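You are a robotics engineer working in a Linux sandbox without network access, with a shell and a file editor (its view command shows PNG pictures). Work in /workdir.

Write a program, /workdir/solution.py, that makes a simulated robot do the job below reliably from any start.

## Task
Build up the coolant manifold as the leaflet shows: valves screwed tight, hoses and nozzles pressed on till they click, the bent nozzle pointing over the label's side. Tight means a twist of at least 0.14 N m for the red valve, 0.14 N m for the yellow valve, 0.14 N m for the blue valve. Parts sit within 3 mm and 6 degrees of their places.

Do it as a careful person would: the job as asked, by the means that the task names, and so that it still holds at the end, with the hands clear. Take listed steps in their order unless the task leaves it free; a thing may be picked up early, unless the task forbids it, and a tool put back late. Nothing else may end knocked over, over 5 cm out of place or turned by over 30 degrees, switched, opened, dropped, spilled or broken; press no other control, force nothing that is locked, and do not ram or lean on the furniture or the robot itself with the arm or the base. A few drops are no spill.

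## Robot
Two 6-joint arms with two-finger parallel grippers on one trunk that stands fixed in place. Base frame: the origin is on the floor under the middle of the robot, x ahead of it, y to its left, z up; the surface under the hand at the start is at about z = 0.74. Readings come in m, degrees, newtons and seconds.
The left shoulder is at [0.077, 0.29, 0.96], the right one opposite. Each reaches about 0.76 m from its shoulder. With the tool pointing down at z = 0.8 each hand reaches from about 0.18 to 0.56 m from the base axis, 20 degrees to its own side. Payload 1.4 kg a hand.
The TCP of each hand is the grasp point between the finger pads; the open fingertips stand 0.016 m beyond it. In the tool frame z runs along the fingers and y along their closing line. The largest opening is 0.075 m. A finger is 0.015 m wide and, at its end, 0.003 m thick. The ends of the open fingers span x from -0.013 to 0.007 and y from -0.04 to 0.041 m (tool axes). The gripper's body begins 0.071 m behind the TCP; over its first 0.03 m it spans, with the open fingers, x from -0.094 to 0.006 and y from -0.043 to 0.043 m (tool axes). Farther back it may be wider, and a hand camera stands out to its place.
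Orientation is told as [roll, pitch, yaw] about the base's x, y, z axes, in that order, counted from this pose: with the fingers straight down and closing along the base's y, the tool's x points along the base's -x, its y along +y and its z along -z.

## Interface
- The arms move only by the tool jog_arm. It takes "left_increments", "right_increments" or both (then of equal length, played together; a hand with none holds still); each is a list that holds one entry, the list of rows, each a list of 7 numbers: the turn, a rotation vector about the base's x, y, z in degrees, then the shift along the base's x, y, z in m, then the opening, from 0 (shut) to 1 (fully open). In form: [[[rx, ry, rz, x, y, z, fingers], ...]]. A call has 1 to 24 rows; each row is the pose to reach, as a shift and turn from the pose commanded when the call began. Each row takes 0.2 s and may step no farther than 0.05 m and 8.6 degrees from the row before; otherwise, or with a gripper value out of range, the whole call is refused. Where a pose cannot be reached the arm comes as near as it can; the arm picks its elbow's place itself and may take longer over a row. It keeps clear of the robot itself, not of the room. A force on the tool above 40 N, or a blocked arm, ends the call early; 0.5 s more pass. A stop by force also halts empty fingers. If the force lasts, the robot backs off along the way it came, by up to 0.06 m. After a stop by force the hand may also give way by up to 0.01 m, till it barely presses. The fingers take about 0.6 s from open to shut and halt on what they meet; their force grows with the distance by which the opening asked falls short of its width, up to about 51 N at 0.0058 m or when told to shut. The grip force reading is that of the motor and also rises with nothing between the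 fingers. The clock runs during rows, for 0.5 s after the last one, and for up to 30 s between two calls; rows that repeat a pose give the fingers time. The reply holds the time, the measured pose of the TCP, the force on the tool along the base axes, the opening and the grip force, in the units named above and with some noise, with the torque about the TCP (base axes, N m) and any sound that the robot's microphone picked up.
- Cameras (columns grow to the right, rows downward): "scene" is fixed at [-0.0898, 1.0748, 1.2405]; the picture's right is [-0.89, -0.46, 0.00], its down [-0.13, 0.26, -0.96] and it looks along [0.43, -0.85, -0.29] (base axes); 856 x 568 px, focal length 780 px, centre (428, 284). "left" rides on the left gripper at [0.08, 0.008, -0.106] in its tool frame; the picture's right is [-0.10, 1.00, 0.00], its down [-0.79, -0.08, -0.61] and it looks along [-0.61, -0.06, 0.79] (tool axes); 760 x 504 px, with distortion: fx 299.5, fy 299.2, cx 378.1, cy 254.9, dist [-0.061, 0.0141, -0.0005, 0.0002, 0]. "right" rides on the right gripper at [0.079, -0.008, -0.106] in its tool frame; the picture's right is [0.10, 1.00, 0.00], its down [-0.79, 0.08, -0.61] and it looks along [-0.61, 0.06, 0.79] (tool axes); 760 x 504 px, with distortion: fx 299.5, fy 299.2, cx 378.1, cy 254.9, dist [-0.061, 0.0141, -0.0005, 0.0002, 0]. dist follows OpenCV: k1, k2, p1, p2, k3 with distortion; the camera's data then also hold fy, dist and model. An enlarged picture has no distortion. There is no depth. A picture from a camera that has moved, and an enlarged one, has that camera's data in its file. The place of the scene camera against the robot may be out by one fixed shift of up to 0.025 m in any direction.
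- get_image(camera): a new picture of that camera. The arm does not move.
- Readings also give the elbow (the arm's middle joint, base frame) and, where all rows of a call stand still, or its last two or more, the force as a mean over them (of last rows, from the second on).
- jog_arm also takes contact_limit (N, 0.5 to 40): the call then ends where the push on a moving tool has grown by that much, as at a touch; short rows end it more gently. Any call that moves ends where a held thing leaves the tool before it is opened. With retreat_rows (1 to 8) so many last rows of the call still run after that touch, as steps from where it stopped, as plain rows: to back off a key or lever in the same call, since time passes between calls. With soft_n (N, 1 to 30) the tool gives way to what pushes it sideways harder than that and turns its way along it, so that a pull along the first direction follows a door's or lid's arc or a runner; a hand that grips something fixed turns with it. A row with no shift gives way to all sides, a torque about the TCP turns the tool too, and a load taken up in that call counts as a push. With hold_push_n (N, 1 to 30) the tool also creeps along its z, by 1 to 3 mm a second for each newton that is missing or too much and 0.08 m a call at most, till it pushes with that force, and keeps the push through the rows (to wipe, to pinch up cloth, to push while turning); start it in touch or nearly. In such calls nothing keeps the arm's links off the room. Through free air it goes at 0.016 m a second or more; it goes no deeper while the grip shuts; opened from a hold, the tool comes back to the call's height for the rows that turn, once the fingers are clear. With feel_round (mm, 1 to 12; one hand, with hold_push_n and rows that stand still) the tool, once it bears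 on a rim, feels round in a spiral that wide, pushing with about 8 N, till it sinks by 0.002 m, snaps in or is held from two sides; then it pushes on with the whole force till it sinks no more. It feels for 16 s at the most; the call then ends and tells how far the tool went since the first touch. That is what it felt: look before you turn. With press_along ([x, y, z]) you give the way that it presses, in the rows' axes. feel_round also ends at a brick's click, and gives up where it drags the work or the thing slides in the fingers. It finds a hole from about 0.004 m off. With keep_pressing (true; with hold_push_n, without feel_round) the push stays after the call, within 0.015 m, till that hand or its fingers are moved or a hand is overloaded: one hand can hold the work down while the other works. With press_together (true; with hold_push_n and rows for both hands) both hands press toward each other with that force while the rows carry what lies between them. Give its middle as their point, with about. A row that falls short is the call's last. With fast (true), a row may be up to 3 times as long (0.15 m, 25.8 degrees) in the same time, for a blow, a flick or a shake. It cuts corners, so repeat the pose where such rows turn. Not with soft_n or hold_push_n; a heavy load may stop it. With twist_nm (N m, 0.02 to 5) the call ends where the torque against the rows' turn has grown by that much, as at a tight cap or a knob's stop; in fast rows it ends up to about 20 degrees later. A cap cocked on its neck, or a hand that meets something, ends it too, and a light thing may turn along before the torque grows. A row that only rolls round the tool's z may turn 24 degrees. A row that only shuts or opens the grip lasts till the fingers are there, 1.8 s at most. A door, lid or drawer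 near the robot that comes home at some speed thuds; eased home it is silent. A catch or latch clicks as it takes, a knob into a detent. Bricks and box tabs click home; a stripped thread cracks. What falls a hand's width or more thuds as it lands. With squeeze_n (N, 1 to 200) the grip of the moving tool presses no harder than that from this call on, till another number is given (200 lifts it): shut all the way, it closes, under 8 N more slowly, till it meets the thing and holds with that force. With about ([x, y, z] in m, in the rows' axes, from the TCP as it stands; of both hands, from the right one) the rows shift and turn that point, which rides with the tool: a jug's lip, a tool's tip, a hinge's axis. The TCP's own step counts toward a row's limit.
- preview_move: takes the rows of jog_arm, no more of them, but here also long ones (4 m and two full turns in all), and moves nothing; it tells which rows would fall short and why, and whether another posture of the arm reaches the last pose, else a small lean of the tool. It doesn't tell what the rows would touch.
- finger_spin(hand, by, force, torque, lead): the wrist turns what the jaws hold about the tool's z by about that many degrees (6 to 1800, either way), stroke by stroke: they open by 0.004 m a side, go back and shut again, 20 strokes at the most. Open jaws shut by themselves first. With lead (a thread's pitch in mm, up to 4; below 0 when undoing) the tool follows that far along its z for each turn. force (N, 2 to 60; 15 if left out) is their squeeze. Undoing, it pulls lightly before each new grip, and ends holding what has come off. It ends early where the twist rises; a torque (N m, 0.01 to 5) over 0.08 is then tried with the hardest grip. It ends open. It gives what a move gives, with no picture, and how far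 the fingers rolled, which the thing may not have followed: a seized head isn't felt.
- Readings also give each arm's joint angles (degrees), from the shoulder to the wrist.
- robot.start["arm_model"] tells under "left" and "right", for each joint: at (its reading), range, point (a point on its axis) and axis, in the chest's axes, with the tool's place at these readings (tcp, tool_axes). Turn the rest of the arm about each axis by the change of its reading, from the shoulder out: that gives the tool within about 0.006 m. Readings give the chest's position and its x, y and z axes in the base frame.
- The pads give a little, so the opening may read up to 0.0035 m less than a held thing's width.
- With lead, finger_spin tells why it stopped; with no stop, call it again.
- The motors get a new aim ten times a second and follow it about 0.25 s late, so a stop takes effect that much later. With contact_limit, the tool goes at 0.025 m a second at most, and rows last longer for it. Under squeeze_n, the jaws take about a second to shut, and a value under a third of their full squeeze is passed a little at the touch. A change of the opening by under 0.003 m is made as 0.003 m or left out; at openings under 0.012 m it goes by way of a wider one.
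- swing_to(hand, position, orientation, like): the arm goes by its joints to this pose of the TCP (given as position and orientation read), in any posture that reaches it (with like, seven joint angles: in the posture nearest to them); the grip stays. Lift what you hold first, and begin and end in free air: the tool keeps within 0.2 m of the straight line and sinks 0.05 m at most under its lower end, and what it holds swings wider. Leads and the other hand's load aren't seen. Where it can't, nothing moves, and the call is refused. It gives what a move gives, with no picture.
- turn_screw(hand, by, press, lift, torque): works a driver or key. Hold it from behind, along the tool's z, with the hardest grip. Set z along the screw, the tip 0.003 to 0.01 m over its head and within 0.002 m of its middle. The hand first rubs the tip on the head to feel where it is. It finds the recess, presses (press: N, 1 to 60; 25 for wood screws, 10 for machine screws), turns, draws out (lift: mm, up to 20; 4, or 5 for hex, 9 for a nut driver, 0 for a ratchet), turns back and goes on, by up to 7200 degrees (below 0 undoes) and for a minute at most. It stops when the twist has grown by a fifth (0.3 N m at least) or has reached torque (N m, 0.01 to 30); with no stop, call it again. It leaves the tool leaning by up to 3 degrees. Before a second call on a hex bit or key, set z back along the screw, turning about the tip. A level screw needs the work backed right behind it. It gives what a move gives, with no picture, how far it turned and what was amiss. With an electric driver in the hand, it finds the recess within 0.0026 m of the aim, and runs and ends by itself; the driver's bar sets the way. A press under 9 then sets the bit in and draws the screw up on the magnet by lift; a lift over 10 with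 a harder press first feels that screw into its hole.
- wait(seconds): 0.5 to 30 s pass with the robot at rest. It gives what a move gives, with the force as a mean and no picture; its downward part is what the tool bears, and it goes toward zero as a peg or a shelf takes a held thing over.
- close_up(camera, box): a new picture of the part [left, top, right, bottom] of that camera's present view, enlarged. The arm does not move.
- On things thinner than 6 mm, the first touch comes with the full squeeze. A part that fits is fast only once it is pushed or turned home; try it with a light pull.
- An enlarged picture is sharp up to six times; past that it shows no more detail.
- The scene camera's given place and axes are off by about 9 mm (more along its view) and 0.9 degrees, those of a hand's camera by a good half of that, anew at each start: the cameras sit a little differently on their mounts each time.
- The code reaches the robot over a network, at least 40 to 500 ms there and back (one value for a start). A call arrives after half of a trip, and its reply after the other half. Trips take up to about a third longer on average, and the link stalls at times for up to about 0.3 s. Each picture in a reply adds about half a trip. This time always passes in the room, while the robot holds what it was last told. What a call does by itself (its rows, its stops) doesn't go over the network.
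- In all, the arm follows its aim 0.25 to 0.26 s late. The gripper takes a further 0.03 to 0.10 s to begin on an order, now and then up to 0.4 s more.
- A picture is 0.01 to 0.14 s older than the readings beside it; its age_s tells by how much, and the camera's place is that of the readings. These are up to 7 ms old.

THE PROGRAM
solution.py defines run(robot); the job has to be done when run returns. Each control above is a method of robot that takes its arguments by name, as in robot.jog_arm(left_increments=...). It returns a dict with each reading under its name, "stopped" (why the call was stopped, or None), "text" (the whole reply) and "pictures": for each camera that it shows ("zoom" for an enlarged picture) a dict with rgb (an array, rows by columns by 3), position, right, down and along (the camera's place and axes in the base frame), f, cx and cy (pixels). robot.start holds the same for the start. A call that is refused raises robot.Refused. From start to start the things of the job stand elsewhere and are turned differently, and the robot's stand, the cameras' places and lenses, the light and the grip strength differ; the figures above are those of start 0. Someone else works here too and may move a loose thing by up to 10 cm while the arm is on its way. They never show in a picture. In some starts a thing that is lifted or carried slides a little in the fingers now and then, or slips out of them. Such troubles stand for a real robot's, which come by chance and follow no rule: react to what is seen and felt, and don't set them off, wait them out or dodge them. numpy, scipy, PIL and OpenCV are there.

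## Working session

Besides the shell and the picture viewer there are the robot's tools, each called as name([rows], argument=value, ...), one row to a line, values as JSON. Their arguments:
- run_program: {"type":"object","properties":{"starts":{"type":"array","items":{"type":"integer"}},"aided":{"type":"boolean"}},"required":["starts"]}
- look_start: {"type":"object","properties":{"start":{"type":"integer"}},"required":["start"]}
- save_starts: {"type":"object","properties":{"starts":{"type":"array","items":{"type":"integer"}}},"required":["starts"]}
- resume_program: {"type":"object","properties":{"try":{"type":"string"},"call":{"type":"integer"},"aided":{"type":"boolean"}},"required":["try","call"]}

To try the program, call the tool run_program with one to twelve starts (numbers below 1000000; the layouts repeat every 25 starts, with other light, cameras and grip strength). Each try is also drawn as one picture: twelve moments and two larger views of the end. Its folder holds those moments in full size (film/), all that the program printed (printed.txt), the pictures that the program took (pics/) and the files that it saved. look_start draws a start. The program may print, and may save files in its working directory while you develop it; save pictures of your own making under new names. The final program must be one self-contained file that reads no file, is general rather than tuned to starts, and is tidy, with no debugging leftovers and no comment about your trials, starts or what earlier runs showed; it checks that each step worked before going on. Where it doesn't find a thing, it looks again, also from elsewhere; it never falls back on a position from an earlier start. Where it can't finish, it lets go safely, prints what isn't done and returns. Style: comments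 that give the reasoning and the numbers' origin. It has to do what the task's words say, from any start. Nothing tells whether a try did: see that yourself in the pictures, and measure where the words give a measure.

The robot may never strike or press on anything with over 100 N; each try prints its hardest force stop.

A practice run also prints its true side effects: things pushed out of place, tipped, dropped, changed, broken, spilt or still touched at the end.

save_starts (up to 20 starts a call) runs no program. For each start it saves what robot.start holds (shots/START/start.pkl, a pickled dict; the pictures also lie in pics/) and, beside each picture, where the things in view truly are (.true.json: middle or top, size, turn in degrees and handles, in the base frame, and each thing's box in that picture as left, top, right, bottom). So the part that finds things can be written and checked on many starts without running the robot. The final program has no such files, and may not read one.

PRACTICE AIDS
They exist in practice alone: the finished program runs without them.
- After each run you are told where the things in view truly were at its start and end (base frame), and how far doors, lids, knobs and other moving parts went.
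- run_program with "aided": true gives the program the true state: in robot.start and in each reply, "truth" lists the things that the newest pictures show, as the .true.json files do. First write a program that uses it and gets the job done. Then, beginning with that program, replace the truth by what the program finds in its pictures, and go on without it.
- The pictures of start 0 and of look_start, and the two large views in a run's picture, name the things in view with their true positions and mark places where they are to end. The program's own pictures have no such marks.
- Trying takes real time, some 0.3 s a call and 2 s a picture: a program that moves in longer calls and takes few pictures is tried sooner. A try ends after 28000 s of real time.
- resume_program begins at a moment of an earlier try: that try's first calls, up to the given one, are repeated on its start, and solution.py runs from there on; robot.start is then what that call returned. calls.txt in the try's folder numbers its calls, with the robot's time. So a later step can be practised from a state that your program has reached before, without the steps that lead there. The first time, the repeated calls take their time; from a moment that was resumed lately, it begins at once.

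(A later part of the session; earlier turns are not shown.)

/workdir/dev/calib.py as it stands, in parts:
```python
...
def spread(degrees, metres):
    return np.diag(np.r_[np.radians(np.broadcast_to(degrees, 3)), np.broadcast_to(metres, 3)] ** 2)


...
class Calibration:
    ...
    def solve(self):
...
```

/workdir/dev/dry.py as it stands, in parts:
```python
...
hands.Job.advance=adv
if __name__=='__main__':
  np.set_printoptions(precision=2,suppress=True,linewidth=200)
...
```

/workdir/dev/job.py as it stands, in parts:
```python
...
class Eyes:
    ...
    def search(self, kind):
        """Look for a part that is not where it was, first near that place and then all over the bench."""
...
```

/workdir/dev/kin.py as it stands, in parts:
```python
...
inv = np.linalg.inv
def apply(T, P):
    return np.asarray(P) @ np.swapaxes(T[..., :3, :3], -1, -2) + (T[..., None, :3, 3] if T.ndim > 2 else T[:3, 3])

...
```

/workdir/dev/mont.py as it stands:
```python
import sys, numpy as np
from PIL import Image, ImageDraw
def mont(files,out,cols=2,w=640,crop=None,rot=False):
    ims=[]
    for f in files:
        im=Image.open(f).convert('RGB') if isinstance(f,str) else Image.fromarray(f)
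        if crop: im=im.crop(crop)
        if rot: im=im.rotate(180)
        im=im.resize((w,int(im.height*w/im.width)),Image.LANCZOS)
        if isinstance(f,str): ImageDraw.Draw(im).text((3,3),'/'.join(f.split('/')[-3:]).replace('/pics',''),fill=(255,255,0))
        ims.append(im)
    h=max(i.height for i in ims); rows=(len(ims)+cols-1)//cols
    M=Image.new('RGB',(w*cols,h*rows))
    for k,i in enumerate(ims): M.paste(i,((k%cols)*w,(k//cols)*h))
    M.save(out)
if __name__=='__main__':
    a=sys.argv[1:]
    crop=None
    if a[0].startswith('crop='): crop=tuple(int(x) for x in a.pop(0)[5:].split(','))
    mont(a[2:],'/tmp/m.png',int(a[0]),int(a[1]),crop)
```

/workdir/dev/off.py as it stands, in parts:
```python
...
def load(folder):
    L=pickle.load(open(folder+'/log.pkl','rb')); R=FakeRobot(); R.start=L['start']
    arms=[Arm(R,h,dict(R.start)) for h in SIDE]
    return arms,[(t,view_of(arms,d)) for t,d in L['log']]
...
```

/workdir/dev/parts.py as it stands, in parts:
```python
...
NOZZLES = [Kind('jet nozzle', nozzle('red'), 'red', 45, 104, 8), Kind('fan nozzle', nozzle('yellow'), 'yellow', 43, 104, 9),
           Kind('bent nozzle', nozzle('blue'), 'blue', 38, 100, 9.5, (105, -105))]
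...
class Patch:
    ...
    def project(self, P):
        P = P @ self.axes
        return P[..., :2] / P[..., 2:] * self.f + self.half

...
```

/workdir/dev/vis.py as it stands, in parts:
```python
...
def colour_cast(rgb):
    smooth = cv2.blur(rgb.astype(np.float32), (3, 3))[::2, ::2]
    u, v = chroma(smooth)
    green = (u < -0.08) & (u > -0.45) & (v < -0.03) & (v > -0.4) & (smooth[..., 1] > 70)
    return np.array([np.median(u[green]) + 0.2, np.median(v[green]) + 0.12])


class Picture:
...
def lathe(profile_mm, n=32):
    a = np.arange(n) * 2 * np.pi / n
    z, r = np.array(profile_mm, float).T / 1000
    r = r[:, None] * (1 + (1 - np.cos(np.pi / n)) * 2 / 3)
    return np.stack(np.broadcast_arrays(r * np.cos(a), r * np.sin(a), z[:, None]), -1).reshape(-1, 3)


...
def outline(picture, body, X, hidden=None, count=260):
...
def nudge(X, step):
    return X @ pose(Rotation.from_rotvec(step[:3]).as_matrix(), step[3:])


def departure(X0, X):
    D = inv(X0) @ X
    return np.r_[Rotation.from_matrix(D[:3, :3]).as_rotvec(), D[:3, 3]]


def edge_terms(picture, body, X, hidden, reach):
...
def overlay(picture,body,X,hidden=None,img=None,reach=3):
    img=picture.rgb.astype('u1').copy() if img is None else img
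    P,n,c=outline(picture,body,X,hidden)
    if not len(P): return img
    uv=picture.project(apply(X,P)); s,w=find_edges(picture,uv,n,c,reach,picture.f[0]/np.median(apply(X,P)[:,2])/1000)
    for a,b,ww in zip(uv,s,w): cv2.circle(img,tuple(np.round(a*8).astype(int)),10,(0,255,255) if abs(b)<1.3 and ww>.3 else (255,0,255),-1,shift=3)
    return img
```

```bash
cd /workdir/runs; cat > /tmp/hs.py <<'E'
import re,sys,glob,numpy as np
for d in sorted(glob.glob('/workdir/runs/04[123]_start*')):
    acc=None
    for l in open(d+'/out.txt'):
        m=re.search(r'\] pick (\w+ \w+) (\w+) .*slant (\S+) lean (\S+)',l)
        if m: acc=[]; head=m.groups(); seen=False
        m=re.search(r'held \w+ \w+ (\S+) \[(.*?)\]',l)
        if m and acc is not None: acc.append(np.r_[np.array(m[2].split(),float),float(m[1])])
        m=re.search(r'put \w+ \w+ \[.*?\] \[(.*?)\]',l)
        if m: turn=float(m[1])
        m=re.search(r'in\? \[(.*?)\]',l)
        if m and acc and not seen:
            seen=True; e=np.array(m[1].split(),float); a=np.array(acc); c,s=np.cos(np.radians(turn)),np.sin(np.radians(turn))
            print(d[-10:],head,'first',a[0,[1,3,4,5,6]].round(1),'pre',a[:-1].sum(0)[[1,3,4,5]].round(1),'all',a.sum(0)[[1,3,4,5]].round(1),'in(own)',np.round([c*e[0]+s*e[1],-s*e[0]+c*e[1],e[2]],1))
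E
python3 /tmp/hs.py | tr -s ' ' | sed "s/'//g" | cut -c1-190 | head -70
```

```text
041_start0 (red valve, left, 0, 60) first [ 7. 0.6 1.8 -3. 0.9] pre [ 2.7 1.5 5. -2.9] all [21.1 1.4 6.1 -3.2] in(own) [ 2.8 -0.1 5.2]
41_start11 (red valve, left, 0, 60) first [ 3.3 0.3 0.1 -0.9 0.7] pre [12.1 1.3 0.1 -0.9] all [26. 0.8 -0.1 -1. ] in(own) [ 1.3 -0.9 6.7]
041_start3 (red valve, left, 6, 60) first [ 8.5 0.8 0.1 -1. 0.7] pre [10.3 1.6 0.3 -1. ] all [36.8 1.1 0.2 -1.4] in(own) [2.4 0.4 6.1]
041_start5 (red valve, left, -18, 65) first [15.5 0.3 -0.3 1. 0.7] pre [ 5.1 0.4 -0.6 1.2] all [-14.6 0.7 -1. 1. ] in(own) [ 1.4 -0.6 6.4]
042_start0 (red valve, left, 0, 60) first [ 5.7 1. 1.5 -3.2 0.9] pre [ 5.6 1.6 4.3 -3.2] all [19.3 1.3 5.3 -3.6] in(own) [1.9 0.2 5.2]
042_start0 (yellow valve, left, -6, 60) first [0.1 0.6 1.4 3. 0.8] pre [10.1 2.1 3.9 2.9] all [22.2 2.4 4.8 1. ] in(own) [1.8 0.2 4.8]
42_start11 (red valve, left, 0, 60) first [9.2 0.5 0.3 0.2 0.7] pre [16. 1.7 0.5 0.3] all [29.2 0.8 0.2 0.3] in(own) [ 1.3 -0.7 6.6]
42_start11 (yellow valve, left, -6, 60) first [23. 1.6 -0.1 0.7 0.7] pre [ 5.9 2.2 -0.1 1. ] all [18.7 1.9 -0.3 0.9] in(own) [ 1.1 -0.8 6.7]
042_start3 (red valve, left, -12, 65) first [-7.5 2.5 -0.7 0.3 1. ] pre [-6.4 2.9 -0.9 0.4] all [-4.4 3. -1. 0.3] in(own) [ 0.6 -0.1 6.7]
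042_start3 (yellow valve, left, -6, 60) first [ 2. 0.7 -0.2 3.3 0.9] pre [22.2 1.3 -0.4 3. ] all [26.7 1.1 -0.5 2.8] in(own) [0.1 0.2 6. ]
042_start5 (red valve, left, -12, 65) first [-6.1 0.6 -0. 0.5 0.6] pre [-10.1 1.6 -0.2 0.7] all [-36. 2.4 0. 0.2] in(own) [-0.3 -0.1 5.8]
042_start5 (yellow valve, left, 0, 60) first [ 6.6 1. -0.1 0.7 0.9] pre [10. 1.8 -0.3 0.8] all [42.3 1.6 -0.3 0.6] in(own) [ 2. -0.2 4.8]
043_start0 (red valve, left, 6, 65) first [ 5.2 0. 2.1 -3. 0.8] pre [-0.8 0.8 5.6 -3. ] all [ 6.4 1.1 6.7 -3.4] in(own) [3.1 0.1 5.2]
043_start0 (yellow valve, left, 0, 60) first [-0.3 0.7 1.8 0.9 1. ] pre [-1.4 1.3 5. 1. ] all [-5.6 1.4 6.5 1. ] in(own) [2.4 4.5 9. ]
043_start0 (yellow valve, left, 0, 60) first [ 8.9 0.8 1.6 -3.4 1. ] pre [11.7 1.6 4.4 -3.4] all [ 7.6 1.6 5.8 -3.4] in(own) [1.3 3.6 8.8]
043_start0 (yellow valve, left, 0, 60) first [ 4.7 1.2 0.6 -4.1 1. ] pre [ 7.9 1.9 2.1 -4.2] all [ 7.1 1.9 2.9 -4.2] in(own) [1.3 3.8 8.7]
043_start0 (yellow valve, left, 0, 60) first [ 3.3 1. 1.7 -1.8 1. ] pre [ 5.5 1.5 4.8 -1.8] all [ 8.2 1.5 6.3 -1.8] in(own) [0.7 3.8 8.8]
043_start0 (blue valve, left, 6, 60) first [ 7.3 2.2 2.1 -3.2 0.8] pre [ 9.5 3.2 5.1 -3.5] all [-0.6 2.8 6.4 -3.4] in(own) [1.2 0.8 7.4]
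043_start0 (blue valve, left, 0, 60) first [11.2 1.1 2.5 -5.6 1. ] pre [17.6 1.1 5.9 -5.6] all [13.3 0.8 7.5 -5.7] in(own) [-1. 3.4 8.7]
043_start0 (blue valve, left, 0, 60) first [18.1 0.5 2.5 -3.3 1. ] pre [27.5 0.3 5.9 -3.4] all [29. 0.4 7.5 -3.5] in(own) [2.4 2.4 7.3]
043_start0 (blue valve, left, 0, 60) first [ 6.9 2. 1.8 -4.7 1. ] pre [16.8 2.8 4.6 -4.9] all [ 7.4 2.9 5.9 -4.9] in(own) [3.4 0.1 6.9]
043_start0 (long hose, right, 0, 45) first [13.7 2. -0.2 -3.5 1. ] pre [12.9 2.2 0.1 -3.5] all [12.3 2.3 0.2 -3.5] in(own) [ 0.5 -0.4 2. ]
043_start0 (short hose, right, 0, 60) first [-9.5 4.2 0.4 1.4 1. ] pre [-16. 4.6 1.1 1.5] all [-35. 4.5 1.4 0.8] in(own) [-0.6 -0.2 0.9]
043_start0 (medium hose, right, 18, 70) first [32.5 1.3 0.1 -0.3 0.8] pre [37.6 2. -0.5 -0.2] all [105.3 3.1 -0.4 -0.3] in(own) [ 2.2 -1.2 9.9]
043_start0 (medium hose, right, -6, 55) first [-9.3 3.8 0.6 -0.7 1. ] pre [-17.6 4.5 0.6 -0.6] all [-40.8 4.1 0.4 -1.1] in(own) [-0.6 -0.3 1.1]
043_start0 (jet nozzle, right, 0, 70) first [-24.5 1.1 0.5 0.3 0.7] pre [-36.5 1.5 1.1 0.4] all [-40.6 1.4 1.3 0.3] in(own) [1.8 0.5 7. ]
43_start11 (red valve, left, 0, 60) first [13.9 0.2 -0.2 1.2 0.8] pre [26.5 1.4 -0.6 1.2] all [44.7 0.6 -1. 1.1] in(own) [ 1.5 -0.5 6.5]
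43_start11 (yellow valve, left, 0, 60) first [14.1 0.4 0.1 1.2 0.8] pre [28.9 1.8 -0.1 1.1] all [38.2 1.3 -0.4 1.1] in(own) [ 1.3 -0.7 6. ]
43_start11 (blue valve, right, 6, 65) first [21.7 -0.6 -0.7 -0.9 1. ] pre [21.2 0.2 -1.2 -0.9] all [32.9 0.7 -1.5 -1. ] in(own) [3.1 0.6 6.4]
43_start11 (long hose, right, -1, 45) first [18.6 0.1 -1. -0.6 1. ] pre [45.2 -0.3 -1.7 -0.7] all [55.3 -0.6 -1.9 -0.7] in(own) [ 0.2 -0.8 1.6]
43_start11 (short hose, right, 0, 55) first [18.5 -0.5 0. -0.2 0.9] pre [15.2 0.7 0.1 -0.1] all [-11.1 0.4 0.2 -0.4] in(own) [0.2 0.3 1. ]
43_start11 (medium hose, right, 6, 55) first [-13.9 1.4 -0.4 -0.8 0.9] pre [-28.6 2.7 -1. -0.7] all [-46.7 1.8 -1.3 -1.3] in(own) [0.2 0. 0.8]
43_start11 (jet nozzle, right, -6, 80) first [-22.2 1.7 0. 0.5 0.8] pre [-126.6 6.3 0. 1.4] all [-1.104e+02 6.600e+00 1.000e-01 1.700e+00] in(own) [ 7. -0.8 8. ]
43_start11 (jet nozzle, right, 0, 70) first [-20.1 1.4 0. 0.4 0.8] pre [11.1 1.8 -0.3 1. ] all [36.8 2.3 -0.3 1.1] in(own) [ 4.1 -1.1 7. ]
43_start11 (jet nozzle, right, 0, 75) first [-23.3 1.8 0. -1. 0.8] pre [0.9 4.6 0.4 0.2] all [4. 4.7 0.7 0.4] in(own) [ 6.2 -0.7 10.2]
43_start11 (jet nozzle, right, 0, 70) first [-23.3 1.6 -0. -0.1 0.8] pre [157.2 -0.4 0.2 1.4] all [-24.6 3.3 0.4 0.9] in(own) [ 4.7 -0.3 7.7]
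43_start11 (jet nozzle, right, 0, 70) first [-9.8 0.5 0. 0.9 0.8] pre [ 1.583e+02 -1.500e+00 -1.000e-01 2.200e+00] all [8.9 1.5 0. 2.6] in(own) [ 5. -0.6 8.1]
43_start11 (jet nozzle, right, 0, 70) first [-4.5 0.7 -0. -0.5 0.7] pre [167. -1.2 0.3 0.9] all [-22.3 2.1 0.4 0.3] in(own) [ 4.8 -0.4 7.8]
043_start3 (red valve, left, 24, 65) first [14.9 -1.3 0.2 -1.1 0.8] pre [19.5 -1. 1.4 -1. ] all [30.2 -1. 1.4 -1.3] in(own) [1. 0.6 6.4]
043_start3 (yellow valve, left, 0, 60) first [-1. 0.9 0.2 2.9 1. ] pre [16.5 2.1 0.4 2.7] all [39.6 1.6 0.2 2.4] in(own) [1.6 0.2 6.2]
043_start3 (blue valve, left, 0, 60) first [-2.6 0.2 -0. 2.6 0.8] pre [14.2 1.5 -0.2 2.4] all [ 4.9 1.6 -0.2 2.1] in(own) [1.1 0.5 6.7]
043_start3 (long hose, right, 0, 45) first [ 0.7 0.8 -0. -1.3 1. ] pre [-24.9 1.9 -0.7 -1.9] all [-26.1 1.9 -0.8 -1.9] in(own) [-0.4 -0.3 2. ]
043_start3 (short hose, right, 12, 75) first [-2.5 0.6 -0. -1.9 1. ] pre [-14.3 1. 0. -1.8] all [-5.1 0.8 -0.1 -1.7] in(own) [ 0.2 -0.2 1.2]
043_start3 (medium hose, right, 0, 60) first [ 9.2 -0.3 0.2 -0.1 0.9] pre [7.9 0. 0.6 0. ] all [-7.3 -0.4 0.7 -0.7] in(own) [ 0.2 -0.5 0.3]
043_start3 (jet nozzle, right, 0, 65) first [14.2 1.9 -0.5 -0.6 0.7] pre [39.1 2.7 -1. -0.1] all [81.2 4. -1.4 2.1] in(own) [ 3.7 -2. 8.6]
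043_start5 (red valve, left, -6, 65) first [-1. 0.9 0.2 -2.6 1. ] pre [-0.5 1.7 0.4 -2.5] all [12.7 1.6 0.2 -2.8] in(own) [ 1.9 -0.3 5.6]
043_start5 (yellow valve, left, 12, 60) first [ 3.8 -0.8 0.1 -1.6 1. ] pre [10. -0.4 0.6 -1.6] all [25.3 -0.1 0.4 -1.9] in(own) [1.5 0.1 5.2]
043_start5 (blue valve, right, 18, 65) first [ 1.4 -0.3 -0.3 -0.3 0.8] pre [-4. 0.2 -0.1 -0.3] all [26.1 -0.2 -0.2 -0.7] in(own) [2. 0.4 5.9]
043_start5 (long hose, right, -1, 45) first [13.6 -0.5 0.3 -0.2 1. ] pre [15. 0. 0.2 -3. ] all [15.6 0.2 0.2 -3. ] in(own) [-0.5 -0.3 0.7]
043_start5 (short hose, right, 0, 55) first [-25.3 0.9 0.1 2.1 1. ] pre [-27.3 1.5 0.4 2.1] all [-60. 0.6 0.5 1.5] in(own) [-1.5 -0.1 1.3]
043_start5 (medium hose, right, 0, 55) first [6.7 0.3 0.3 0.6 1. ] pre [ 9.8 -0.1 0.7 0.8] all [-10.2 -0.3 1. 0.2] in(own) [-1.1 -0.2 1.5]
043_start5 (jet nozzle, right, 0, 65) first [-8.5 1.6 0.1 0.3 0.7] pre [-7.9 1.9 0.1 0.5] all [-7.4 4.2 0. 2. ] in(own) [ 4.6 -0.9 8.2]
043_start5 (jet nozzle, right, 0, 70) first [-50.5 1.4 0.1 -0.4 0.7] pre [-45.5 1.6 0.3 -0.1] all [12.7 4.2 0.5 2.9] in(own) [ 4.5 -0.6 10.4]
043_start5 (jet nozzle, right, 0, 70) first [-12.3 0.8 0.1 -0.6 0.7] pre [-5. 1.1 0.4 -0.4] all [93.9 4.6 0.5 4.2] in(own) [ 5.4 -0.5 12. ]
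043_start5 (jet nozzle, right, 0, 70) first [-57.5 0.8 0.1 -2.7 0.8] pre [-68.9 1.2 0.3 -2.6] all [-39.1 3.1 0.4 -0.4] in(own) [ 4.5 -0.4 9. ]
043_start5 (jet nozzle, right, 0, 65) first [10.3 1.2 0. -0.6 0.7] pre [17.7 1.5 0.1 -0.3] all [-85. 6.1 0.3 0.8] in(own) [ 6.6 -0.5 8.2]
043_start5 (jet nozzle, right, 0, 65) first [9.1 5.4 0.8 1.5 0.7] pre [-8.7 2. 0.8 1.3] all [-102. 6.4 1. 2.6] in(own) [ 7. -0.6 7.8]
043_start5 (jet nozzle, right, 0, 70) first [-8. 0.7 0.1 -0.3 0.8] pre [10.8 1.7 0.4 0.2] all [98.8 4.7 0.3 4.8] in(own) [ 5.2 -1.2 11.9]
043_start5 (jet nozzle, right, 0, 70) first [-3.7 -0.2 0.2 -1.4 0.7] pre [ 0.9 -0. 0. -1.1] all [ 4.3 0.2 -0.1 -0.9] in(own) [ 2.2 -0.9 7. ]
043_start5 (jet nozzle, left, 17, 85) first [-28.5 1.7 0.5 2.7 0.8] pre [-35.8 2.3 0.7 3.1] all [-3.6 3. 1.4 3.2] in(own) [2.8 1. 6.8]
```

```bash
cd /workdir/dev; cat > /tmp/g.py <<'E'
import pickle,cv2,numpy as np,sys
ims=[]
for p in sys.argv[1:]:
    d=pickle.load(open('/workdir/runs/'+p,'rb')); im=cv2.imdecode(d['jpg'],1)[...,::-1]
    im=(255*(im/255.)**0.5).astype('u1'); print(p,d['f'],im.shape)
    ims.append(im[:,180:580])
cv2.imwrite('/tmp/m.png',np.hstack(ims))
E
python3 /tmp/g.py 043_start11/d440_held.pkl 043_start5/d499_held.pkl 043_start3/d470_held.pkl 043_start11/d523_held.pkl; python3 - <<'E'
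import json,glob
t=json.load(open(glob.glob('/workdir/shots/0/pics/*scene*.true.json')[0]))
for x in (t if isinstance(t,list) else t.get('things',t)): 
    if 'nozzle' in str(x)[:80] or 'hose' in str(x)[:80]: print(x)
E
```

```text
043_start11/d440_held.pkl [1173.5 1173.5] (505, 760, 3)
043_start5/d499_held.pkl [1113.7 1113.7] (505, 760, 3)
043_start3/d470_held.pkl [1065.4 1065.4] (505, 760, 3)
043_start11/d523_held.pkl [1112.9 1112.9] (505, 760, 3)
{'name': 'long jointed hose', 'centre': [0.586, -0.301, 0.798], 'size': [0.022, 0.022, 0.092], 'yaw': -105.0, 'tilt': 0, 'foot_top_z': [0.752, 0.844], 'box': [428, 234, 440, 279]}
{'name': 'jet nozzle', 'centre': [0.587, 0.022, 0.748], 'size': [0.022, 0.022, 0.045], 'yaw': -7.0, 'tilt': 104, 'foot_top_z': [0.73, 0.767], 'box': [338, 322, 365, 337]}
{'name': 'short jointed hose', 'centre': [0.407, -0.34, 0.751], 'size': [0.022, 0.022, 0.06], 'yaw': -60.0, 'tilt': 90, 'foot_top_z': [0.74, 0.762], 'box': [515, 274, 529, 291]}
{'name': 'fan nozzle', 'centre': [0.288, -0.251, 0.749], 'size': [0.032, 0.022, 0.043], 'yaw': -90.0, 'tilt': 104, 'foot_top_z': [0.733, 0.765], 'box': [555, 297, 578, 315]}
{'name': 'medium jointed hose', 'centre': [0.43, -0.017, 0.751], 'size': [0.022, 0.022, 0.076], 'yaw': -55.0, 'tilt': 90, 'foot_top_z': [0.74, 0.762], 'box': [435, 325, 454, 351]}
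{'name': 'bent nozzle', 'centre': [0.586, -0.052, 0.749], 'size': [0.022, 0.033, 0.038], 'yaw': 165.0, 'tilt': 100, 'foot_top_z': [0.731, 0.766], 'box': [364, 307, 382, 326]}
{'name': 'hose board', 'centre': [0.602, -0.243, 0.751], 'size': [0.18, 0.06, 0.023], 'yaw': -105.0, 'tilt': 0, 'foot_top_z': [0.74, 0.763], 'box': [372, 274, 455, 305]}
```

View /tmp/m.png

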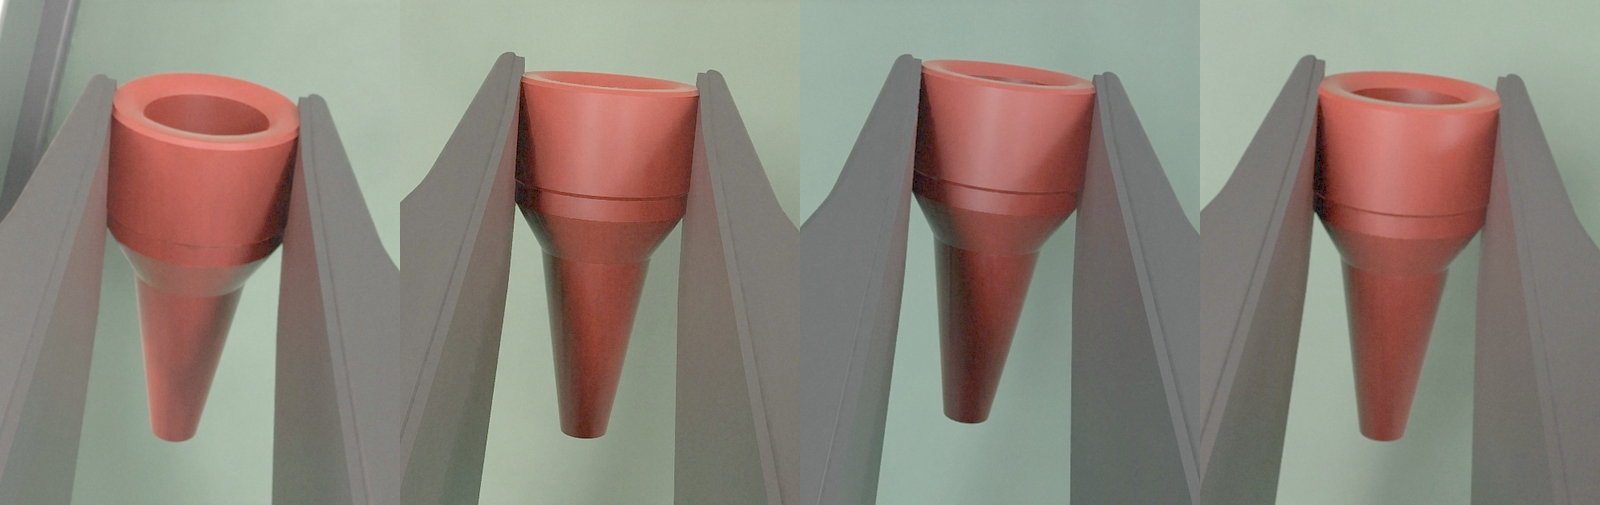

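```bash
cd /workdir/dev; cat shapefit.py | head -60; grep -c . calib.py; sed -n 1,121p calib.py
```

```text
import sys; sys.path.insert(0,'/workdir/dev')
from vis import *
from mont import mont
np.set_printoptions(precision=2,suppress=True,linewidth=200)
L=pickle.load(open('/workdir/runs/012_start11/log.pkl','rb'))
def ball(z,p): return lathe([(z-12,p['b0']),(z-9.5,p['b1']),(z-7,p['b2']),(z-5,p['b3']),(z-2.5,p['b4']),(z-1,p['b5']),(z,p['b6'])])
BALL=dict(b0=5,b1=6.5,b2=7,b3=7,b4=6.2,b5=5.2,b6=3.9)
def valve(p): return [(lathe([(0,p['s']),(2.5,p['s'])]),'brass'),(lathe([(2.5,p['t']),(9,p['t'])]),None),(lathe([(p['k0'],13),(p['k0']+1,p['kr']),(p['k1']-1,p['kr']),(p['k1'],13)]),'brass'),
  (lathe([(p['k1'],11),(p['z1'],p['r']),(p['z2'],p['r2'])]),'red'),(lathe([(p['c0'],p['cr']),(p['c1'],p['cr'])]),'red'),(ball(61,p),'red')]
def hose(p):
    b=[(lathe([(0,p['r0']),(p['z0'],11),(p['z1'],11),(p['z2'],p['r2'])]),'grey')]
    for k in (0,16): b.append((lathe([(k+p['l0'],p['q0']),(k+p['l1'],p['q1']),(k+p['l2'],p['q1']),(k+p['l3'],p['q3'])]),'grey'))
    return b+[(ball(60,p),'grey')]
def cup(p,c): return [(lathe([(0,p['r0']),(p['z0'],11),(p['z1'],11)]),c),(lathe([(p['z1'],p['r1']),(p['z2'],p['r1']),(p['z3'],p['r3'])]),c)]
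CUP=dict(r0=10.3,z0=.7,z1=12,r1=10.4,z2=14.5,z3=20.5,r3=7)
def jet(p): return cup(p,'red')+[(lathe([(p['z3'],p['r3']),(45,p['r4'])]),'red')]
def bent(p): return cup(p,'blue')+[(lathe([(p['z3'],p['r4']),(p['z4'],p['r4']),(38,p['r5'])]),'blue'),(apply(pose(rot([-90,0,0]),[0,0,p['zs']/1000]),lathe([(3,p['s0']),(p['ys'],p['s1'])])),'blue')]
def fan(p): return cup(p,'yellow')+[(np.vstack([block([-p['w0'],p['w0']],[-p['t0'],p['t0']],[20]),block([-p['w1'],p['w1']],[-p['t1'],p['t1']],[p['zz']]),block([-p['w2'],p['w2']],[-p['t1']+.5,p['t1']-.5],[43])]),'yellow')]
S={'red valve':(valve,dict(s=5,t=5.7,k0=9,k1=23,kr=14,z1=47,r=11,z2=49.5,r2=8.5,c0=31,c1=39,cr=12.3,**BALL),61,97),
'short jointed hose':(hose,dict(r0=10.3,z0=.7,z1=12,z2=17,r2=7,l0=16.5,q0=10,l1=17.5,q1=11,l2=24,l3=32,q3=6.8,**BALL),60,90),
'jet nozzle':(jet,dict(r4=3,**CUP),45,104),'bent nozzle':(bent,dict(r4=7,z4=35,r5=4,zs=30,s0=5,ys=22,s1=3.2,**CUP),38,100),
'fan nozzle':(fan,dict(w0=5.5,t0=3,w1=16,t1=2.5,zz=42,w2=15.5,**CUP),43,104)}
ims=[]
for name,(F,p0,Ln,tilt) in S.items():
    if name[0] not in 'sb': continue
    V=[]
    for n,t,w,z in L:
        if n!=name: continue
        cast=colour_cast(w['rgb']); pic=Picture(z,cast); C=camera_pose(z); body=F(p0)
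        m=np.maximum.reduce([pic.map(c) for _,c in body if c])>0.5
        nn,lab,st,cen=cv2.connectedComponentsWithStats(m.astype('u1'))
        if nn<2: continue
        i=1+st[1:,4].argmax(); best=None
        for hd in range(0,360,10):
          for roll in ([0] if name[:3] not in('ben','fan') else [90] if name[0]=='f' else [15,165]):
            X=inv(C)@pose(rot([0,0,hd])@rot([0,tilt,0])@rot([0,0,roll]),t['centre'])@pose(p=[0,0,-Ln/2000])
            for it in range(2):
                s=silhouette(pic,body,X); M=cv2.moments(s)
                c0=np.array([M['m10'],M['m01']])/M['m00'] if M['m00'] else pic.project(X[:3,3])
                X[:3,3]+=(pic.ray(cen[i])-pic.ray(c0))*X[2,3]
            s=silhouette(pic,body,X)>0; iou=(s&(lab==i)).sum()/(s|(lab==i)).sum()
            if best is None or iou>best[0]: best=(iou,X)
        if best[0]<0.6: continue
        X,_,q=fit([(pic,None)],body,best[1],np.diag([.2]*3+[.01]*3)**2,(30,30,30,25,25,15,10,6,4))
        if q<0.3: continue
        V.append([pic,X,q])
    p=dict(p0); K=list(p)
    for it in range(12):
        A=[];B=[];W=[]; body=F(p); cloud=np.vstack([b for b,_ in body])
        D=[np.vstack([b for b,_ in F({**p,k:p[k]+0.01})])-cloud for k in K]
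        from scipy.spatial import cKDTree
        for vi,(pic,X,_) in enumerate(V):
            rows=[]
            P,nrm,col=outline(pic,body,X,None); uv=pic.project(apply(X,P))
            J,sh,w=edge_terms(pic,body,X,None,6 if it<4 else 3)
            Js=[]
            for k in K:  # how far each outline point moves with this parameter
                b2=F({**p,k:p[k]+0.05}); ds=[]
                for bb in (body,b2):
                    hs=[cv2.convexHull(pic.project(apply(X,x)).astype('f')) for x,_ in bb]
102
from core import *
#BEGIN
def blobs(view, colour, least):
    count, _, stats, centres = cv2.connectedComponentsWithStats((view.map(colour) > 0.5).astype(np.uint8))
    return [(centres[k], stats[k, 4]) for k in range(1, count) if stats[k, 4] >= least]


def ring_guesses(view):
    """Poses of the manifold in the camera's frame, from pairs of spots that may be two of its rings."""
    C = view.camera
    spots = {colour: [(C[:3, :3] @ view.ray(uv), area) for uv, area in blobs(view, colour, 60)] for colour in COLOURS}
    found = []
    for one, other in itertools.combinations(COLOURS, 2):
        for (a, area_a), (b, area_b), slope in itertools.product(spots[one], spots[other], (-0.15, -0.07, 0, 0.07, 0.15)):
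            normal = np.array([0, slope, 1])
            if max(a @ normal, b @ normal) > -0.1:
                continue
            A, B = -a / (a @ normal), -b / (b @ normal)
            scale = (PORTS[one] - PORTS[other])[1] / np.linalg.norm(A - B)
            areas = np.array([area_a / (a @ normal) ** 2, area_b / (b @ normal) ** 2]) * (scale / view.f[0]) ** 2
            along = unit(A - B)
            up = unit(UP - along * along[2])
            M = pose(np.stack([np.cross(along, up), along, up], 1), C[:3, 3] + scale * A - along * PORTS[one][1] - 0.036 * up)
            if 3e-4 < areas.min() and areas.max() < 2.5e-3 and abs(M[2, 3] - TABLE) < 0.06:
                X = inv(C) @ M
                match = [sample(view.map(colour), view.project(apply(X, 0.85 * points[32:64] + 0.15 * PORTS[colour]))[None]).mean()
                         for points, colour in RINGS]
                found.append((min(match) + sum(match), X))
    return [X for match, X in sorted(found, key=lambda entry: -entry[0])[:3] if match > 2.2]


def spread(degrees, metres):
    return np.diag(np.r_[np.radians(np.broadcast_to(degrees, 3)), np.broadcast_to(metres, 3)] ** 2)


def find_rings(view):
    for X in ring_guesses(view):
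        X, covariance, share = fit([(view, view.hidden)], RINGS, X, spread(8, 0.02), (12, 8, 6, 4, 3, 3, 3))
        if share > 0.75:
            return X, covariance
    return None


def find_tips(views):
    view = views[0]
    X = inv(view.arm.read_mount)
    green = np.sort([v.rgb.sum(2) for v in views], 0)[-2]
    green = cv2.resize(green, None, fx=4, fy=4, interpolation=cv2.INTER_CUBIC)
    tips = []
    for side in (-1, 1):
        u, v = np.round(4 * view.project(apply(X, [-0.01, side * (view.gap / 2 + 0.004), -0.025]))).astype(int)
        tip = np.round(4 * view.project(apply(X, APEX * [1, side, 1] + [0, side * view.gap / 2, 0]))).astype(int)
        dark, light = np.median(green[v - 8:v + 8, u - 8:u + 8]), np.median(green[tip[1] - 160:tip[1], tip[0] - 120:tip[0] + 120])
        labels = cv2.connectedComponents((green < (dark + light) / 2).astype(np.uint8))[1]
        rows, columns = np.nonzero(labels[:, tip[0] - 120:tip[0] + 120] == labels[v, u])
        if not len(rows) or abs(rows.min() - tip[1]) > 120:
            return None
        tips.append([columns[rows < rows.min() + 6].mean() + tip[0] - 120 + 0.5, rows.min()])
    return np.array(tips) / 4 - 0.5


def departures(X0, X):
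    D = inv(X0) @ X
    return np.concatenate([Rotation.from_matrix(D[:, :3, :3]).as_rotvec(), D[:, :3, 3]], 1)


class Calibration:
    def __init__(self, arms):
        self.arms, self.place = arms, None
        self.sightings = {arm: [] for arm in arms}

    @staticmethod
    def pose_of(place):
        return pose(rot([0, 0, place[2]]), [place[0] / 1000, place[1] / 1000, TABLE])

    @property
    def manifold(self):
        return self.pose_of(self.place)

    def add(self, view, X, covariance):
        weight = np.linalg.cholesky(inv(covariance + spread([0.2, 1.0, 0.2], 0.0007)))
        self.sightings[view.arm].append((view.read, view.way, X, weight))
        if self.place is None:
            M = view.camera @ X
            self.place = np.r_[M[:2, 3] * 1000, np.degrees(np.arctan2(M[1, 0], M[0, 0]))]
        self.solve()

    def misfit(self, arm, place, errors, robust=None):
        parts = [errors / ERROR_SPREAD]
        mount = true_mount(arm.read_mount, errors)
        if arm.tips is not None:
            tips = [APEX * [1, side, 1] + [0, side * 0.0375, 0] for side in (-1, 1)]
            parts.append((arm.lens.project(apply(inv(mount), tips)) - arm.tips).ravel() / 0.7)
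        if self.sightings[arm]:
            read, way, X, weight = (np.array(column) for column in zip(*self.sightings[arm]))
            expected = inv(true_tool(arm.hand, true_joints(read, way, errors), errors) @ mount) @ self.pose_of(place)
            parts.append(np.einsum('nij,ni->nj', weight, departures(X, expected)).ravel())
        return np.concatenate(parts)

    def solve(self):
        for scale in (30, 8, 3, 3):
            H, g = 1e-6 * np.eye(33), np.zeros(33)
            for n, arm in enumerate(self.arms):
                x = np.r_[self.place, arm.errors]
                r = self.misfit(arm, x[:3], x[3:])
                J = np.stack([(self.misfit(arm, y[:3], y[3:]) - r) / 0.01 for y in x + 0.01 * np.eye(18)], 1)
                w = 1 / (1 + (r / scale) ** 2)
                count = 6 * len(self.sightings[arm])
                if count:
                    w[-count:] /= np.repeat(1 + ((r[-count:].reshape(-1, 6) ** 2).sum(1) / (3 * scale) ** 2) ** 2, 6)
                index = np.r_[0:3, 3 + 15 * n:18 + 15 * n]
                H[np.ix_(index, index)] += (J.T * w) @ J
                g[index] += (J.T * w) @ r
            step = np.linalg.solve(H, g)
            self.place = self.place - step[:3]
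            for n, arm in enumerate(self.arms):
                arm.errors = arm.errors - step[3 + 15 * n:18 + 15 * n]


SURVEY = [((0.25, 0.40, 0.97), 10, 0), ((0.44, 0.38, 1.00), 5, 16), ((0.54, 0.30, 1.02), 0, 30),
          ((0.50, 0.07, 1.01), -15, 31), ((0.40, 0.06, 0.97), -10, 14), ((0.28, 0.08, 0.96), -25, 0)]
```

```bash
cd /workdir/dev; cat > prof.py <<'E'
import sys,glob,re; sys.path.insert(0,'/workdir/dev')
from job import *
np.set_printoptions(precision=2,suppress=True,linewidth=200)
def load(p):
    d=pickle.load(open(p,'rb')); rgb=cv2.imdecode(d['jpg'],1)
    import os
    s=int(re.search(r'start(\d+)',p)[1])
    try: cast=colour_cast(pickle.load(open('/workdir/shots/%d/start.pkl'%s,'rb'))['pictures'][d['hand']]['rgb'])
    except Exception: cast=np.zeros(2)
    pic=Picture(dict(rgb=rgb,f=d['f'][0],fy=d['f'][1],cx=d['centre'][0]+.5,cy=d['centre'][1]+.5,dist=d['dist']),cast)
    return pic,d
def firsts(pattern,name):
    out=[]
    for r in sorted(glob.glob(pattern)):
        prev=''
        for l in open(r+'/out.txt'):
            if 'put '+name in l and 'held' in prev: out.append(r+'/d%03d_held.pkl'%int(prev[1:].split()[0]))
            prev=l
    return out
def sides(pic,X,zs,r0):
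    """radius seen at these heights, on both sides (exact for a silhouette of a cylinder of that radius; cones approx via outline)"""
    pass
def joint(V,F,p0,fixed=(),iters=10,hid=None):
    p=dict(p0); K=[k for k in p if k not in fixed]
    for it in range(iters):
        body=F(p); H=np.eye(len(K))/1.0**2*.2; g=H@np.array([p0[k]-p[k] for k in K]); res=[]
        for v in V:
            pic,X,h=v[:3]
            P,nrm,col=outline(pic,body,X,h); uv=pic.project(apply(X,P))
            J,sh,w=edge_terms(pic,body,X,h,6 if it<3 else 3)
            import scipy.ndimage as ni
            def sd(b):
                S=4; m=np.zeros((pic.size[1]*S,pic.size[0]*S),'u1'); hs=[cv2.convexHull(pic.project(apply(X,x)).astype('f')) for x,c in b if c]
                return np.array([max(cv2.pointPolygonTest(hh,(float(a),float(c)),True) for hh in hs) for a,c in uv])
            d0=sd(body); Js=np.stack([(sd(F({**p,k:p[k]+.05}))-d0)/.05 for k in K],1)
            w=w/(1+(sh/(3 if it<3 else 1.))**2)**2
            A=(J.T*w)@J+inv(spread([6,6,.01 if len(v)<4 else 10],.01)); B=(J.T*w)@Js
            H+=(Js.T*w)@Js-B.T@np.linalg.solve(A,B); g+=(Js.T*w)@sh-B.T@np.linalg.solve(A,(J.T*w)@sh)
            res.append((A,B,(J.T*w)@sh,np.mean(np.abs(sh)<1.3)))
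        d=np.linalg.solve(H,g)
        for k,x in zip(K,d): p[k]+=x
        for v,(A,B,b,_) in zip(V,res): v[1]=nudge(v[1],np.linalg.solve(A,b-B@d))
    print({k:round(float(p[k]),2) for k in p}); print('sd',dict(zip(K,np.sqrt(np.diag(inv(H))).round(2).tolist())),'share',np.round([r[3] for r in res],2))
    return p
if __name__=='__main__':
    files=firsts('/workdir/runs/043_*','jet')
    V=[]
    for f in files[:30:2]:
        pic,d=load(f); V.append([pic,d['items'][0],None])
    X0=[v[1].copy() for v in V]
    def jet(p): return [(lathe([(0,p['r0']),(p['z0'],11),(p['z1'],11)]),'red'),(lathe([(p['z1'],p['r1']),(p['z2'],p['r1']),(p['z3'],p['r3'])]),'red'),(lathe([(p['z3'],p['r4']),(45,p['r5'])]),'red')]
    p=joint(V,jet,dict(r0=10.3,z0=.7,z1=12.1,r1=10.5,z2=15,z3=21,r3=6.5,r4=6.5,r5=2.7))
    for v,x in zip(V,X0): print(1000*departure(x,v[1]), round(1000*(v[1][2,3]-x[2,3]),1))
    cv2.imwrite('/tmp/m.png',np.hstack([(overlay(v[0],jet(p),v[1],None,(255*(v[0].rgb/255)**.5).astype('u1')))[:,180:580,::-1] for v in V[:12:3]]))
E
python3 prof.py
```

```text
{'r0': 10.51, 'z0': 1.77, 'z1': 12.38, 'r1': 10.58, 'z2': 15.32, 'z3': 22.9, 'r3': 5.55, 'r4': 6.53, 'r5': 2.88}
sd {'r0': 0.04, 'z0': 0.16, 'z1': 0.11, 'r1': 0.03, 'z2': 0.07, 'z3': 0.23, 'r3': 0.16, 'r4': 0.04, 'r5': 0.01} share [0.79 0.54 0.77 0.73 0.8  0.81 0.81 0.78 0.94 0.7  0.86 0.79 0.91 0.84 0.82]
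[  7.62 -17.56   0.05   0.73   0.33   0.02] 0.8
[  2.17 -20.52   0.01   0.94   0.1    0.08] 0.9
[  1.3  -14.86   0.03   0.7    0.1    0.05] 0.7
[  6.06 -28.22  -0.01   1.22   0.28   0.06] 1.2
[  3.88 -11.04   0.01   0.67   0.12   0.22] 0.7
[ 4.74 -9.37  0.01  0.45  0.19  0.06] 0.5
[ 2.32 -7.74  0.02  0.34  0.12  0.04] 0.3
[ 2.15 -4.58  0.01  0.25  0.1   0.06] 0.3
[  1.02 -10.25   0.02   0.53   0.08   0.08] 0.5
[  7.17 -44.27  -0.05   1.38   0.33  -0.18] 1.2
[ 7.4  -8.59 -0.    0.31  0.3  -0.01] 0.4
[-13.62  -0.55  -0.13   0.07  -0.49   0.07] -0.1
[-2.05 -1.2  -0.02  0.05 -0.07  0.06] 0.1
[ 1.1  -5.69  0.    0.15  0.06 -0.02] 0.1
[  3.45 -11.07   0.05   0.5    0.16   0.03] 0.5
```

View /tmp/m.png

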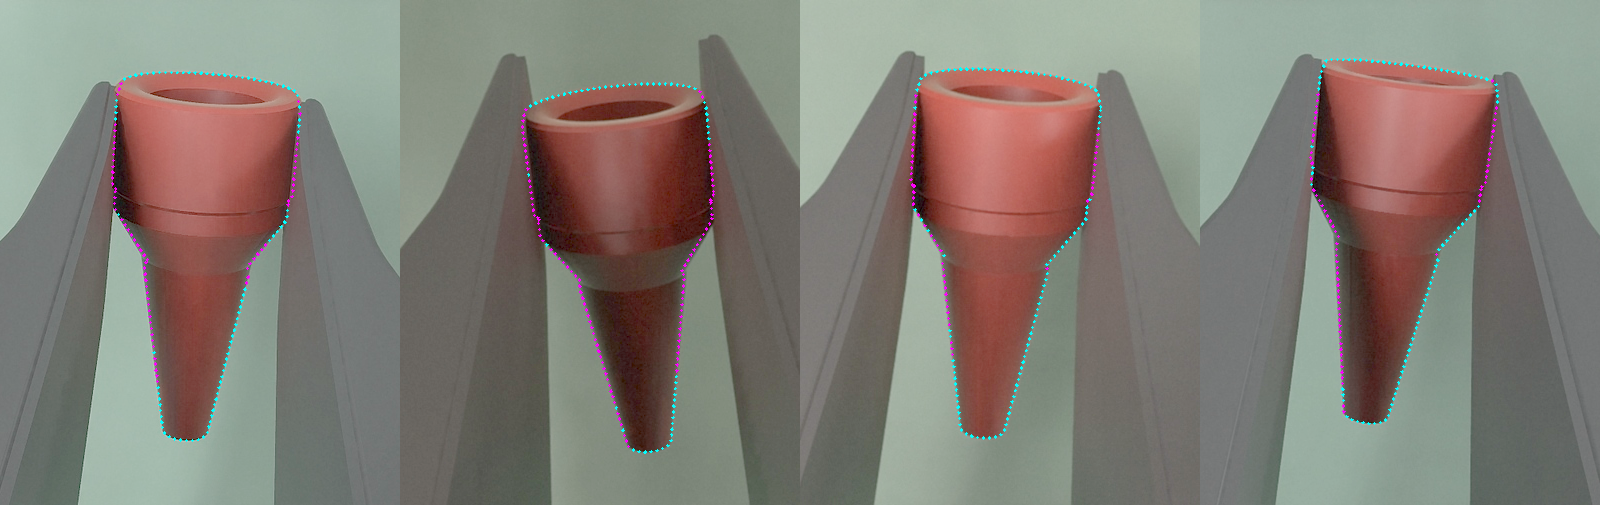

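```bash
cd /workdir/dev; cat > /tmp/p2.py <<'E'
import sys; sys.path.insert(0,'/workdir/dev')
from prof import *
ims=[]
for f in ['043_start5/d499_held.pkl','043_start11/d523_held.pkl']:
    pic,d=load('/workdir/runs/'+f); X=d['items'][0]
    im=(255*(pic.rgb/255)**.5).astype('u1'); P,n,c=outline(pic,NOZZLES[0].body,X,None); uv=pic.project(apply(X,P))
    x0,y0=(uv.min(0)-15).astype(int); S=3.3
    big=cv2.resize(im[y0:y0+250,x0:x0+225],None,fx=S,fy=S,interpolation=cv2.INTER_CUBIC)
    for a in uv: cv2.circle(big,tuple(np.round(((a-[x0,y0]+.5)*S-.5)).astype(int)),1,(0,255,255),-1)
    ims.append(big[...,::-1]); print(d['gap'],X[:3,3])
cv2.imwrite('/tmp/m.png',np.hstack(ims))
E
python3 /tmp/p2.py
```

```text
0.021 [-0.   -0.02  0.13]
0.0209 [-0.   -0.01  0.13]
```

View /tmp/m.png

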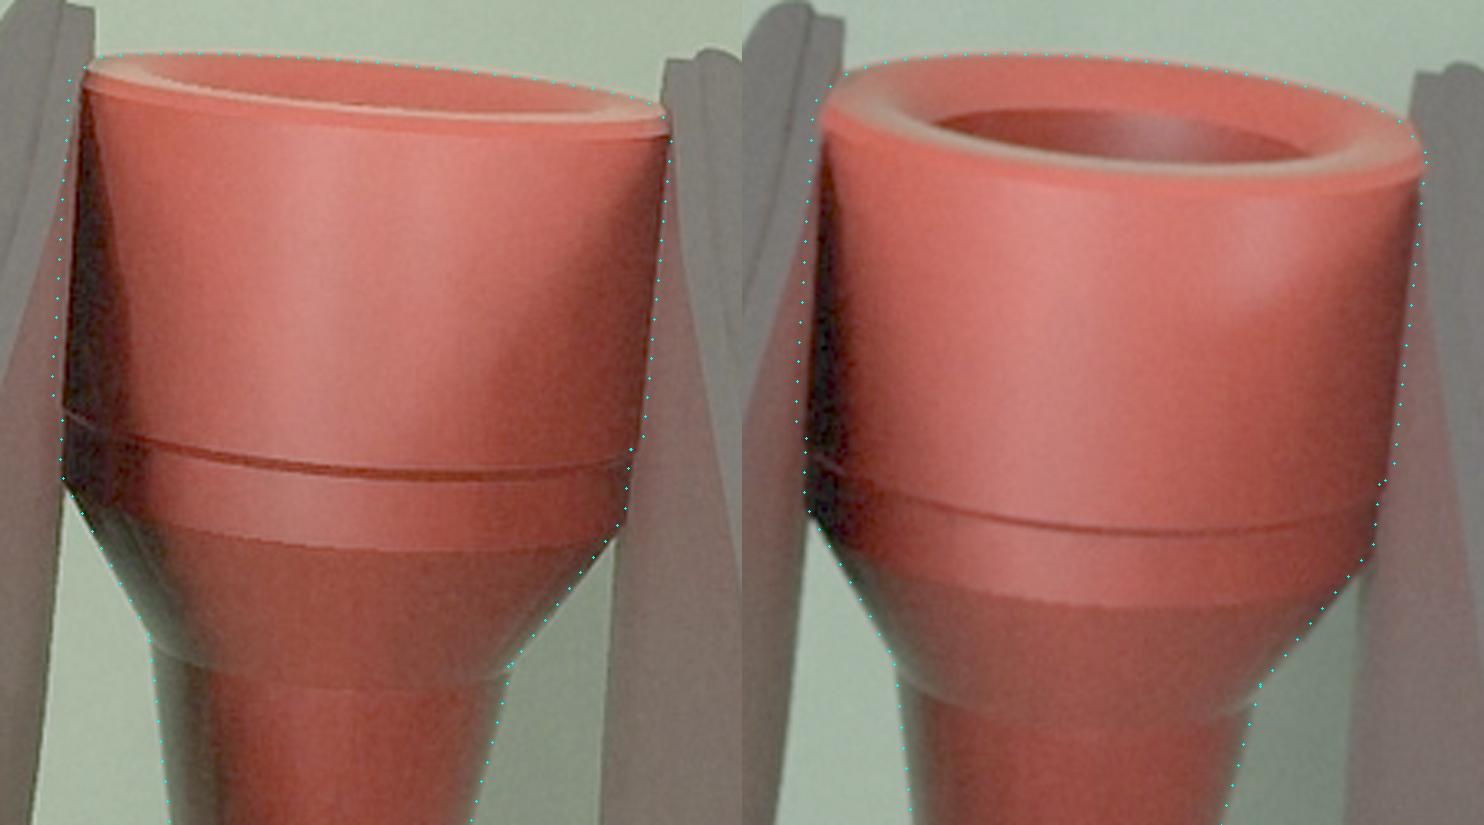

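```bash
cd /workdir/runs; cat > /tmp/hs2.py <<'E'
import re,sys,glob,numpy as np
for d in sorted(glob.glob('/workdir/runs/043_start*')):
    acc=None; rows={}
    for l in open(d+'/out.txt'):
        m=re.search(r'\] pick (\w+ \w+) (\w+)',l)
        if m: head=m.groups()
        m=re.search(r'put \w+ \w+ \[.*?\] \[(.*?)\]',l)
        if m: turn=float(m[1]); acc=[]
        m=re.search(r'seat (\S+) \[(.*?)\]',l)
        if m and acc is not None:
            acc.append(np.array(m[2].split(),float))
            if len(acc)==2:
                e=np.sum(acc,0)[3:]; c,s=np.cos(np.radians(turn)),np.sin(np.radians(turn)); rows.setdefault(head,[]).append([c*e[0]+s*e[1],-s*e[0]+c*e[1],e[2]]); acc=None
    for k,v in rows.items(): print(d[-8:],k,len(v),np.mean(v,0).round(1),np.std(v,0).round(1))
E
python3 /tmp/hs2.py; ls 043_start11 | grep -v -E '^(v|d|ck_)[0-9]'
```

```text
3_start0 ('red valve', 'left') 1 [ 0.7  0.8 -0.2] [0. 0. 0.]
3_start0 ('yellow valve', 'left') 4 [-0.   0.9 -0.6] [0.1 0.1 0.3]
3_start0 ('blue valve', 'left') 5 [-0.3  0.4 -0.6] [0.3 0.6 0.3]
3_start0 ('long hose', 'right') 1 [ 1.1  3.3 -1.1] [0. 0. 0.]
3_start0 ('short hose', 'right') 1 [ 3.4  5.3 -2.5] [0. 0. 0.]
3_start0 ('medium hose', 'right') 2 [ 1.6  5.6 -4.2] [0.6 1.1 0.8]
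3_start0 ('jet nozzle', 'right') 1 [-0.6  5.2 -0.1] [0. 0. 0.]
3_start0 ('jet nozzle', 'left') 5 [1.8 1.3 0.3] [0.1 0.2 0.1]
_start11 ('red valve', 'left') 1 [ 1.9 -1.3 -0.9] [0. 0. 0.]
_start11 ('yellow valve', 'left') 1 [ 0.7  0.  -1.6] [0. 0. 0.]
_start11 ('blue valve', 'right') 1 [ 0.5  1.1 -0.4] [0. 0. 0.]
_start11 ('long hose', 'right') 1 [-0.  -0.4  0.1] [0. 0. 0.]
_start11 ('short hose', 'right') 1 [1.  1.  0.7] [0. 0. 0.]
_start11 ('medium hose', 'right') 1 [ 1.  -0.4  0.2] [0. 0. 0.]
_start11 ('jet nozzle', 'right') 10 [0.7 0.1 0.9] [0.4 0.6 0.1]
3_start3 ('red valve', 'left') 1 [ 2.1 -0.5 -2.1] [0. 0. 0.]
3_start3 ('yellow valve', 'left') 1 [ 1.  -1.9 -2. ] [0. 0. 0.]
3_start3 ('blue valve', 'left') 1 [ 0.1 -2.5 -2.1] [0. 0. 0.]
3_start3 ('long hose', 'right') 1 [ 1.  -0.  -0.4] [0. 0. 0.]
3_start3 ('short hose', 'right') 1 [ 1.3  1.8 -2. ] [0. 0. 0.]
3_start3 ('medium hose', 'right') 1 [ 2.2 -0.3 -1.2] [0. 0. 0.]
3_start3 ('jet nozzle', 'right') 1 [ 0.3 -1.   0.4] [0. 0. 0.]
3_start3 ('jet nozzle', 'left') 2 [ 2.3  1.6 -1.2] [0.5 0.6 0.1]
3_start5 ('red valve', 'left') 1 [ 1.5 -1.9 -2.4] [0. 0. 0.]
3_start5 ('yellow valve', 'left') 1 [ 0.8 -0.9 -1.7] [0. 0. 0.]
3_start5 ('blue valve', 'right') 1 [ 0.8  0.8 -0.6] [0. 0. 0.]
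3_start5 ('long hose', 'right') 1 [ 0.6 -0.8  0. ] [0. 0. 0.]
3_start5 ('short hose', 'right') 1 [ 1.1 -0.4 -0.3] [0. 0. 0.]
3_start5 ('medium hose', 'right') 1 [ 1.6 -0.5 -0.1] [0. 0. 0.]
3_start5 ('jet nozzle', 'right') 8 [ 1.4 -0.9  0.6] [0.2 0.3 0.2]
3_start5 ('jet nozzle', 'left') 1 [ 2.3  1.6 -1.5] [0. 0. 0.]
calls.txt
film
film.png
out.txt
pics
printed.txt
replies.txt
solution.py
votes.npy
```

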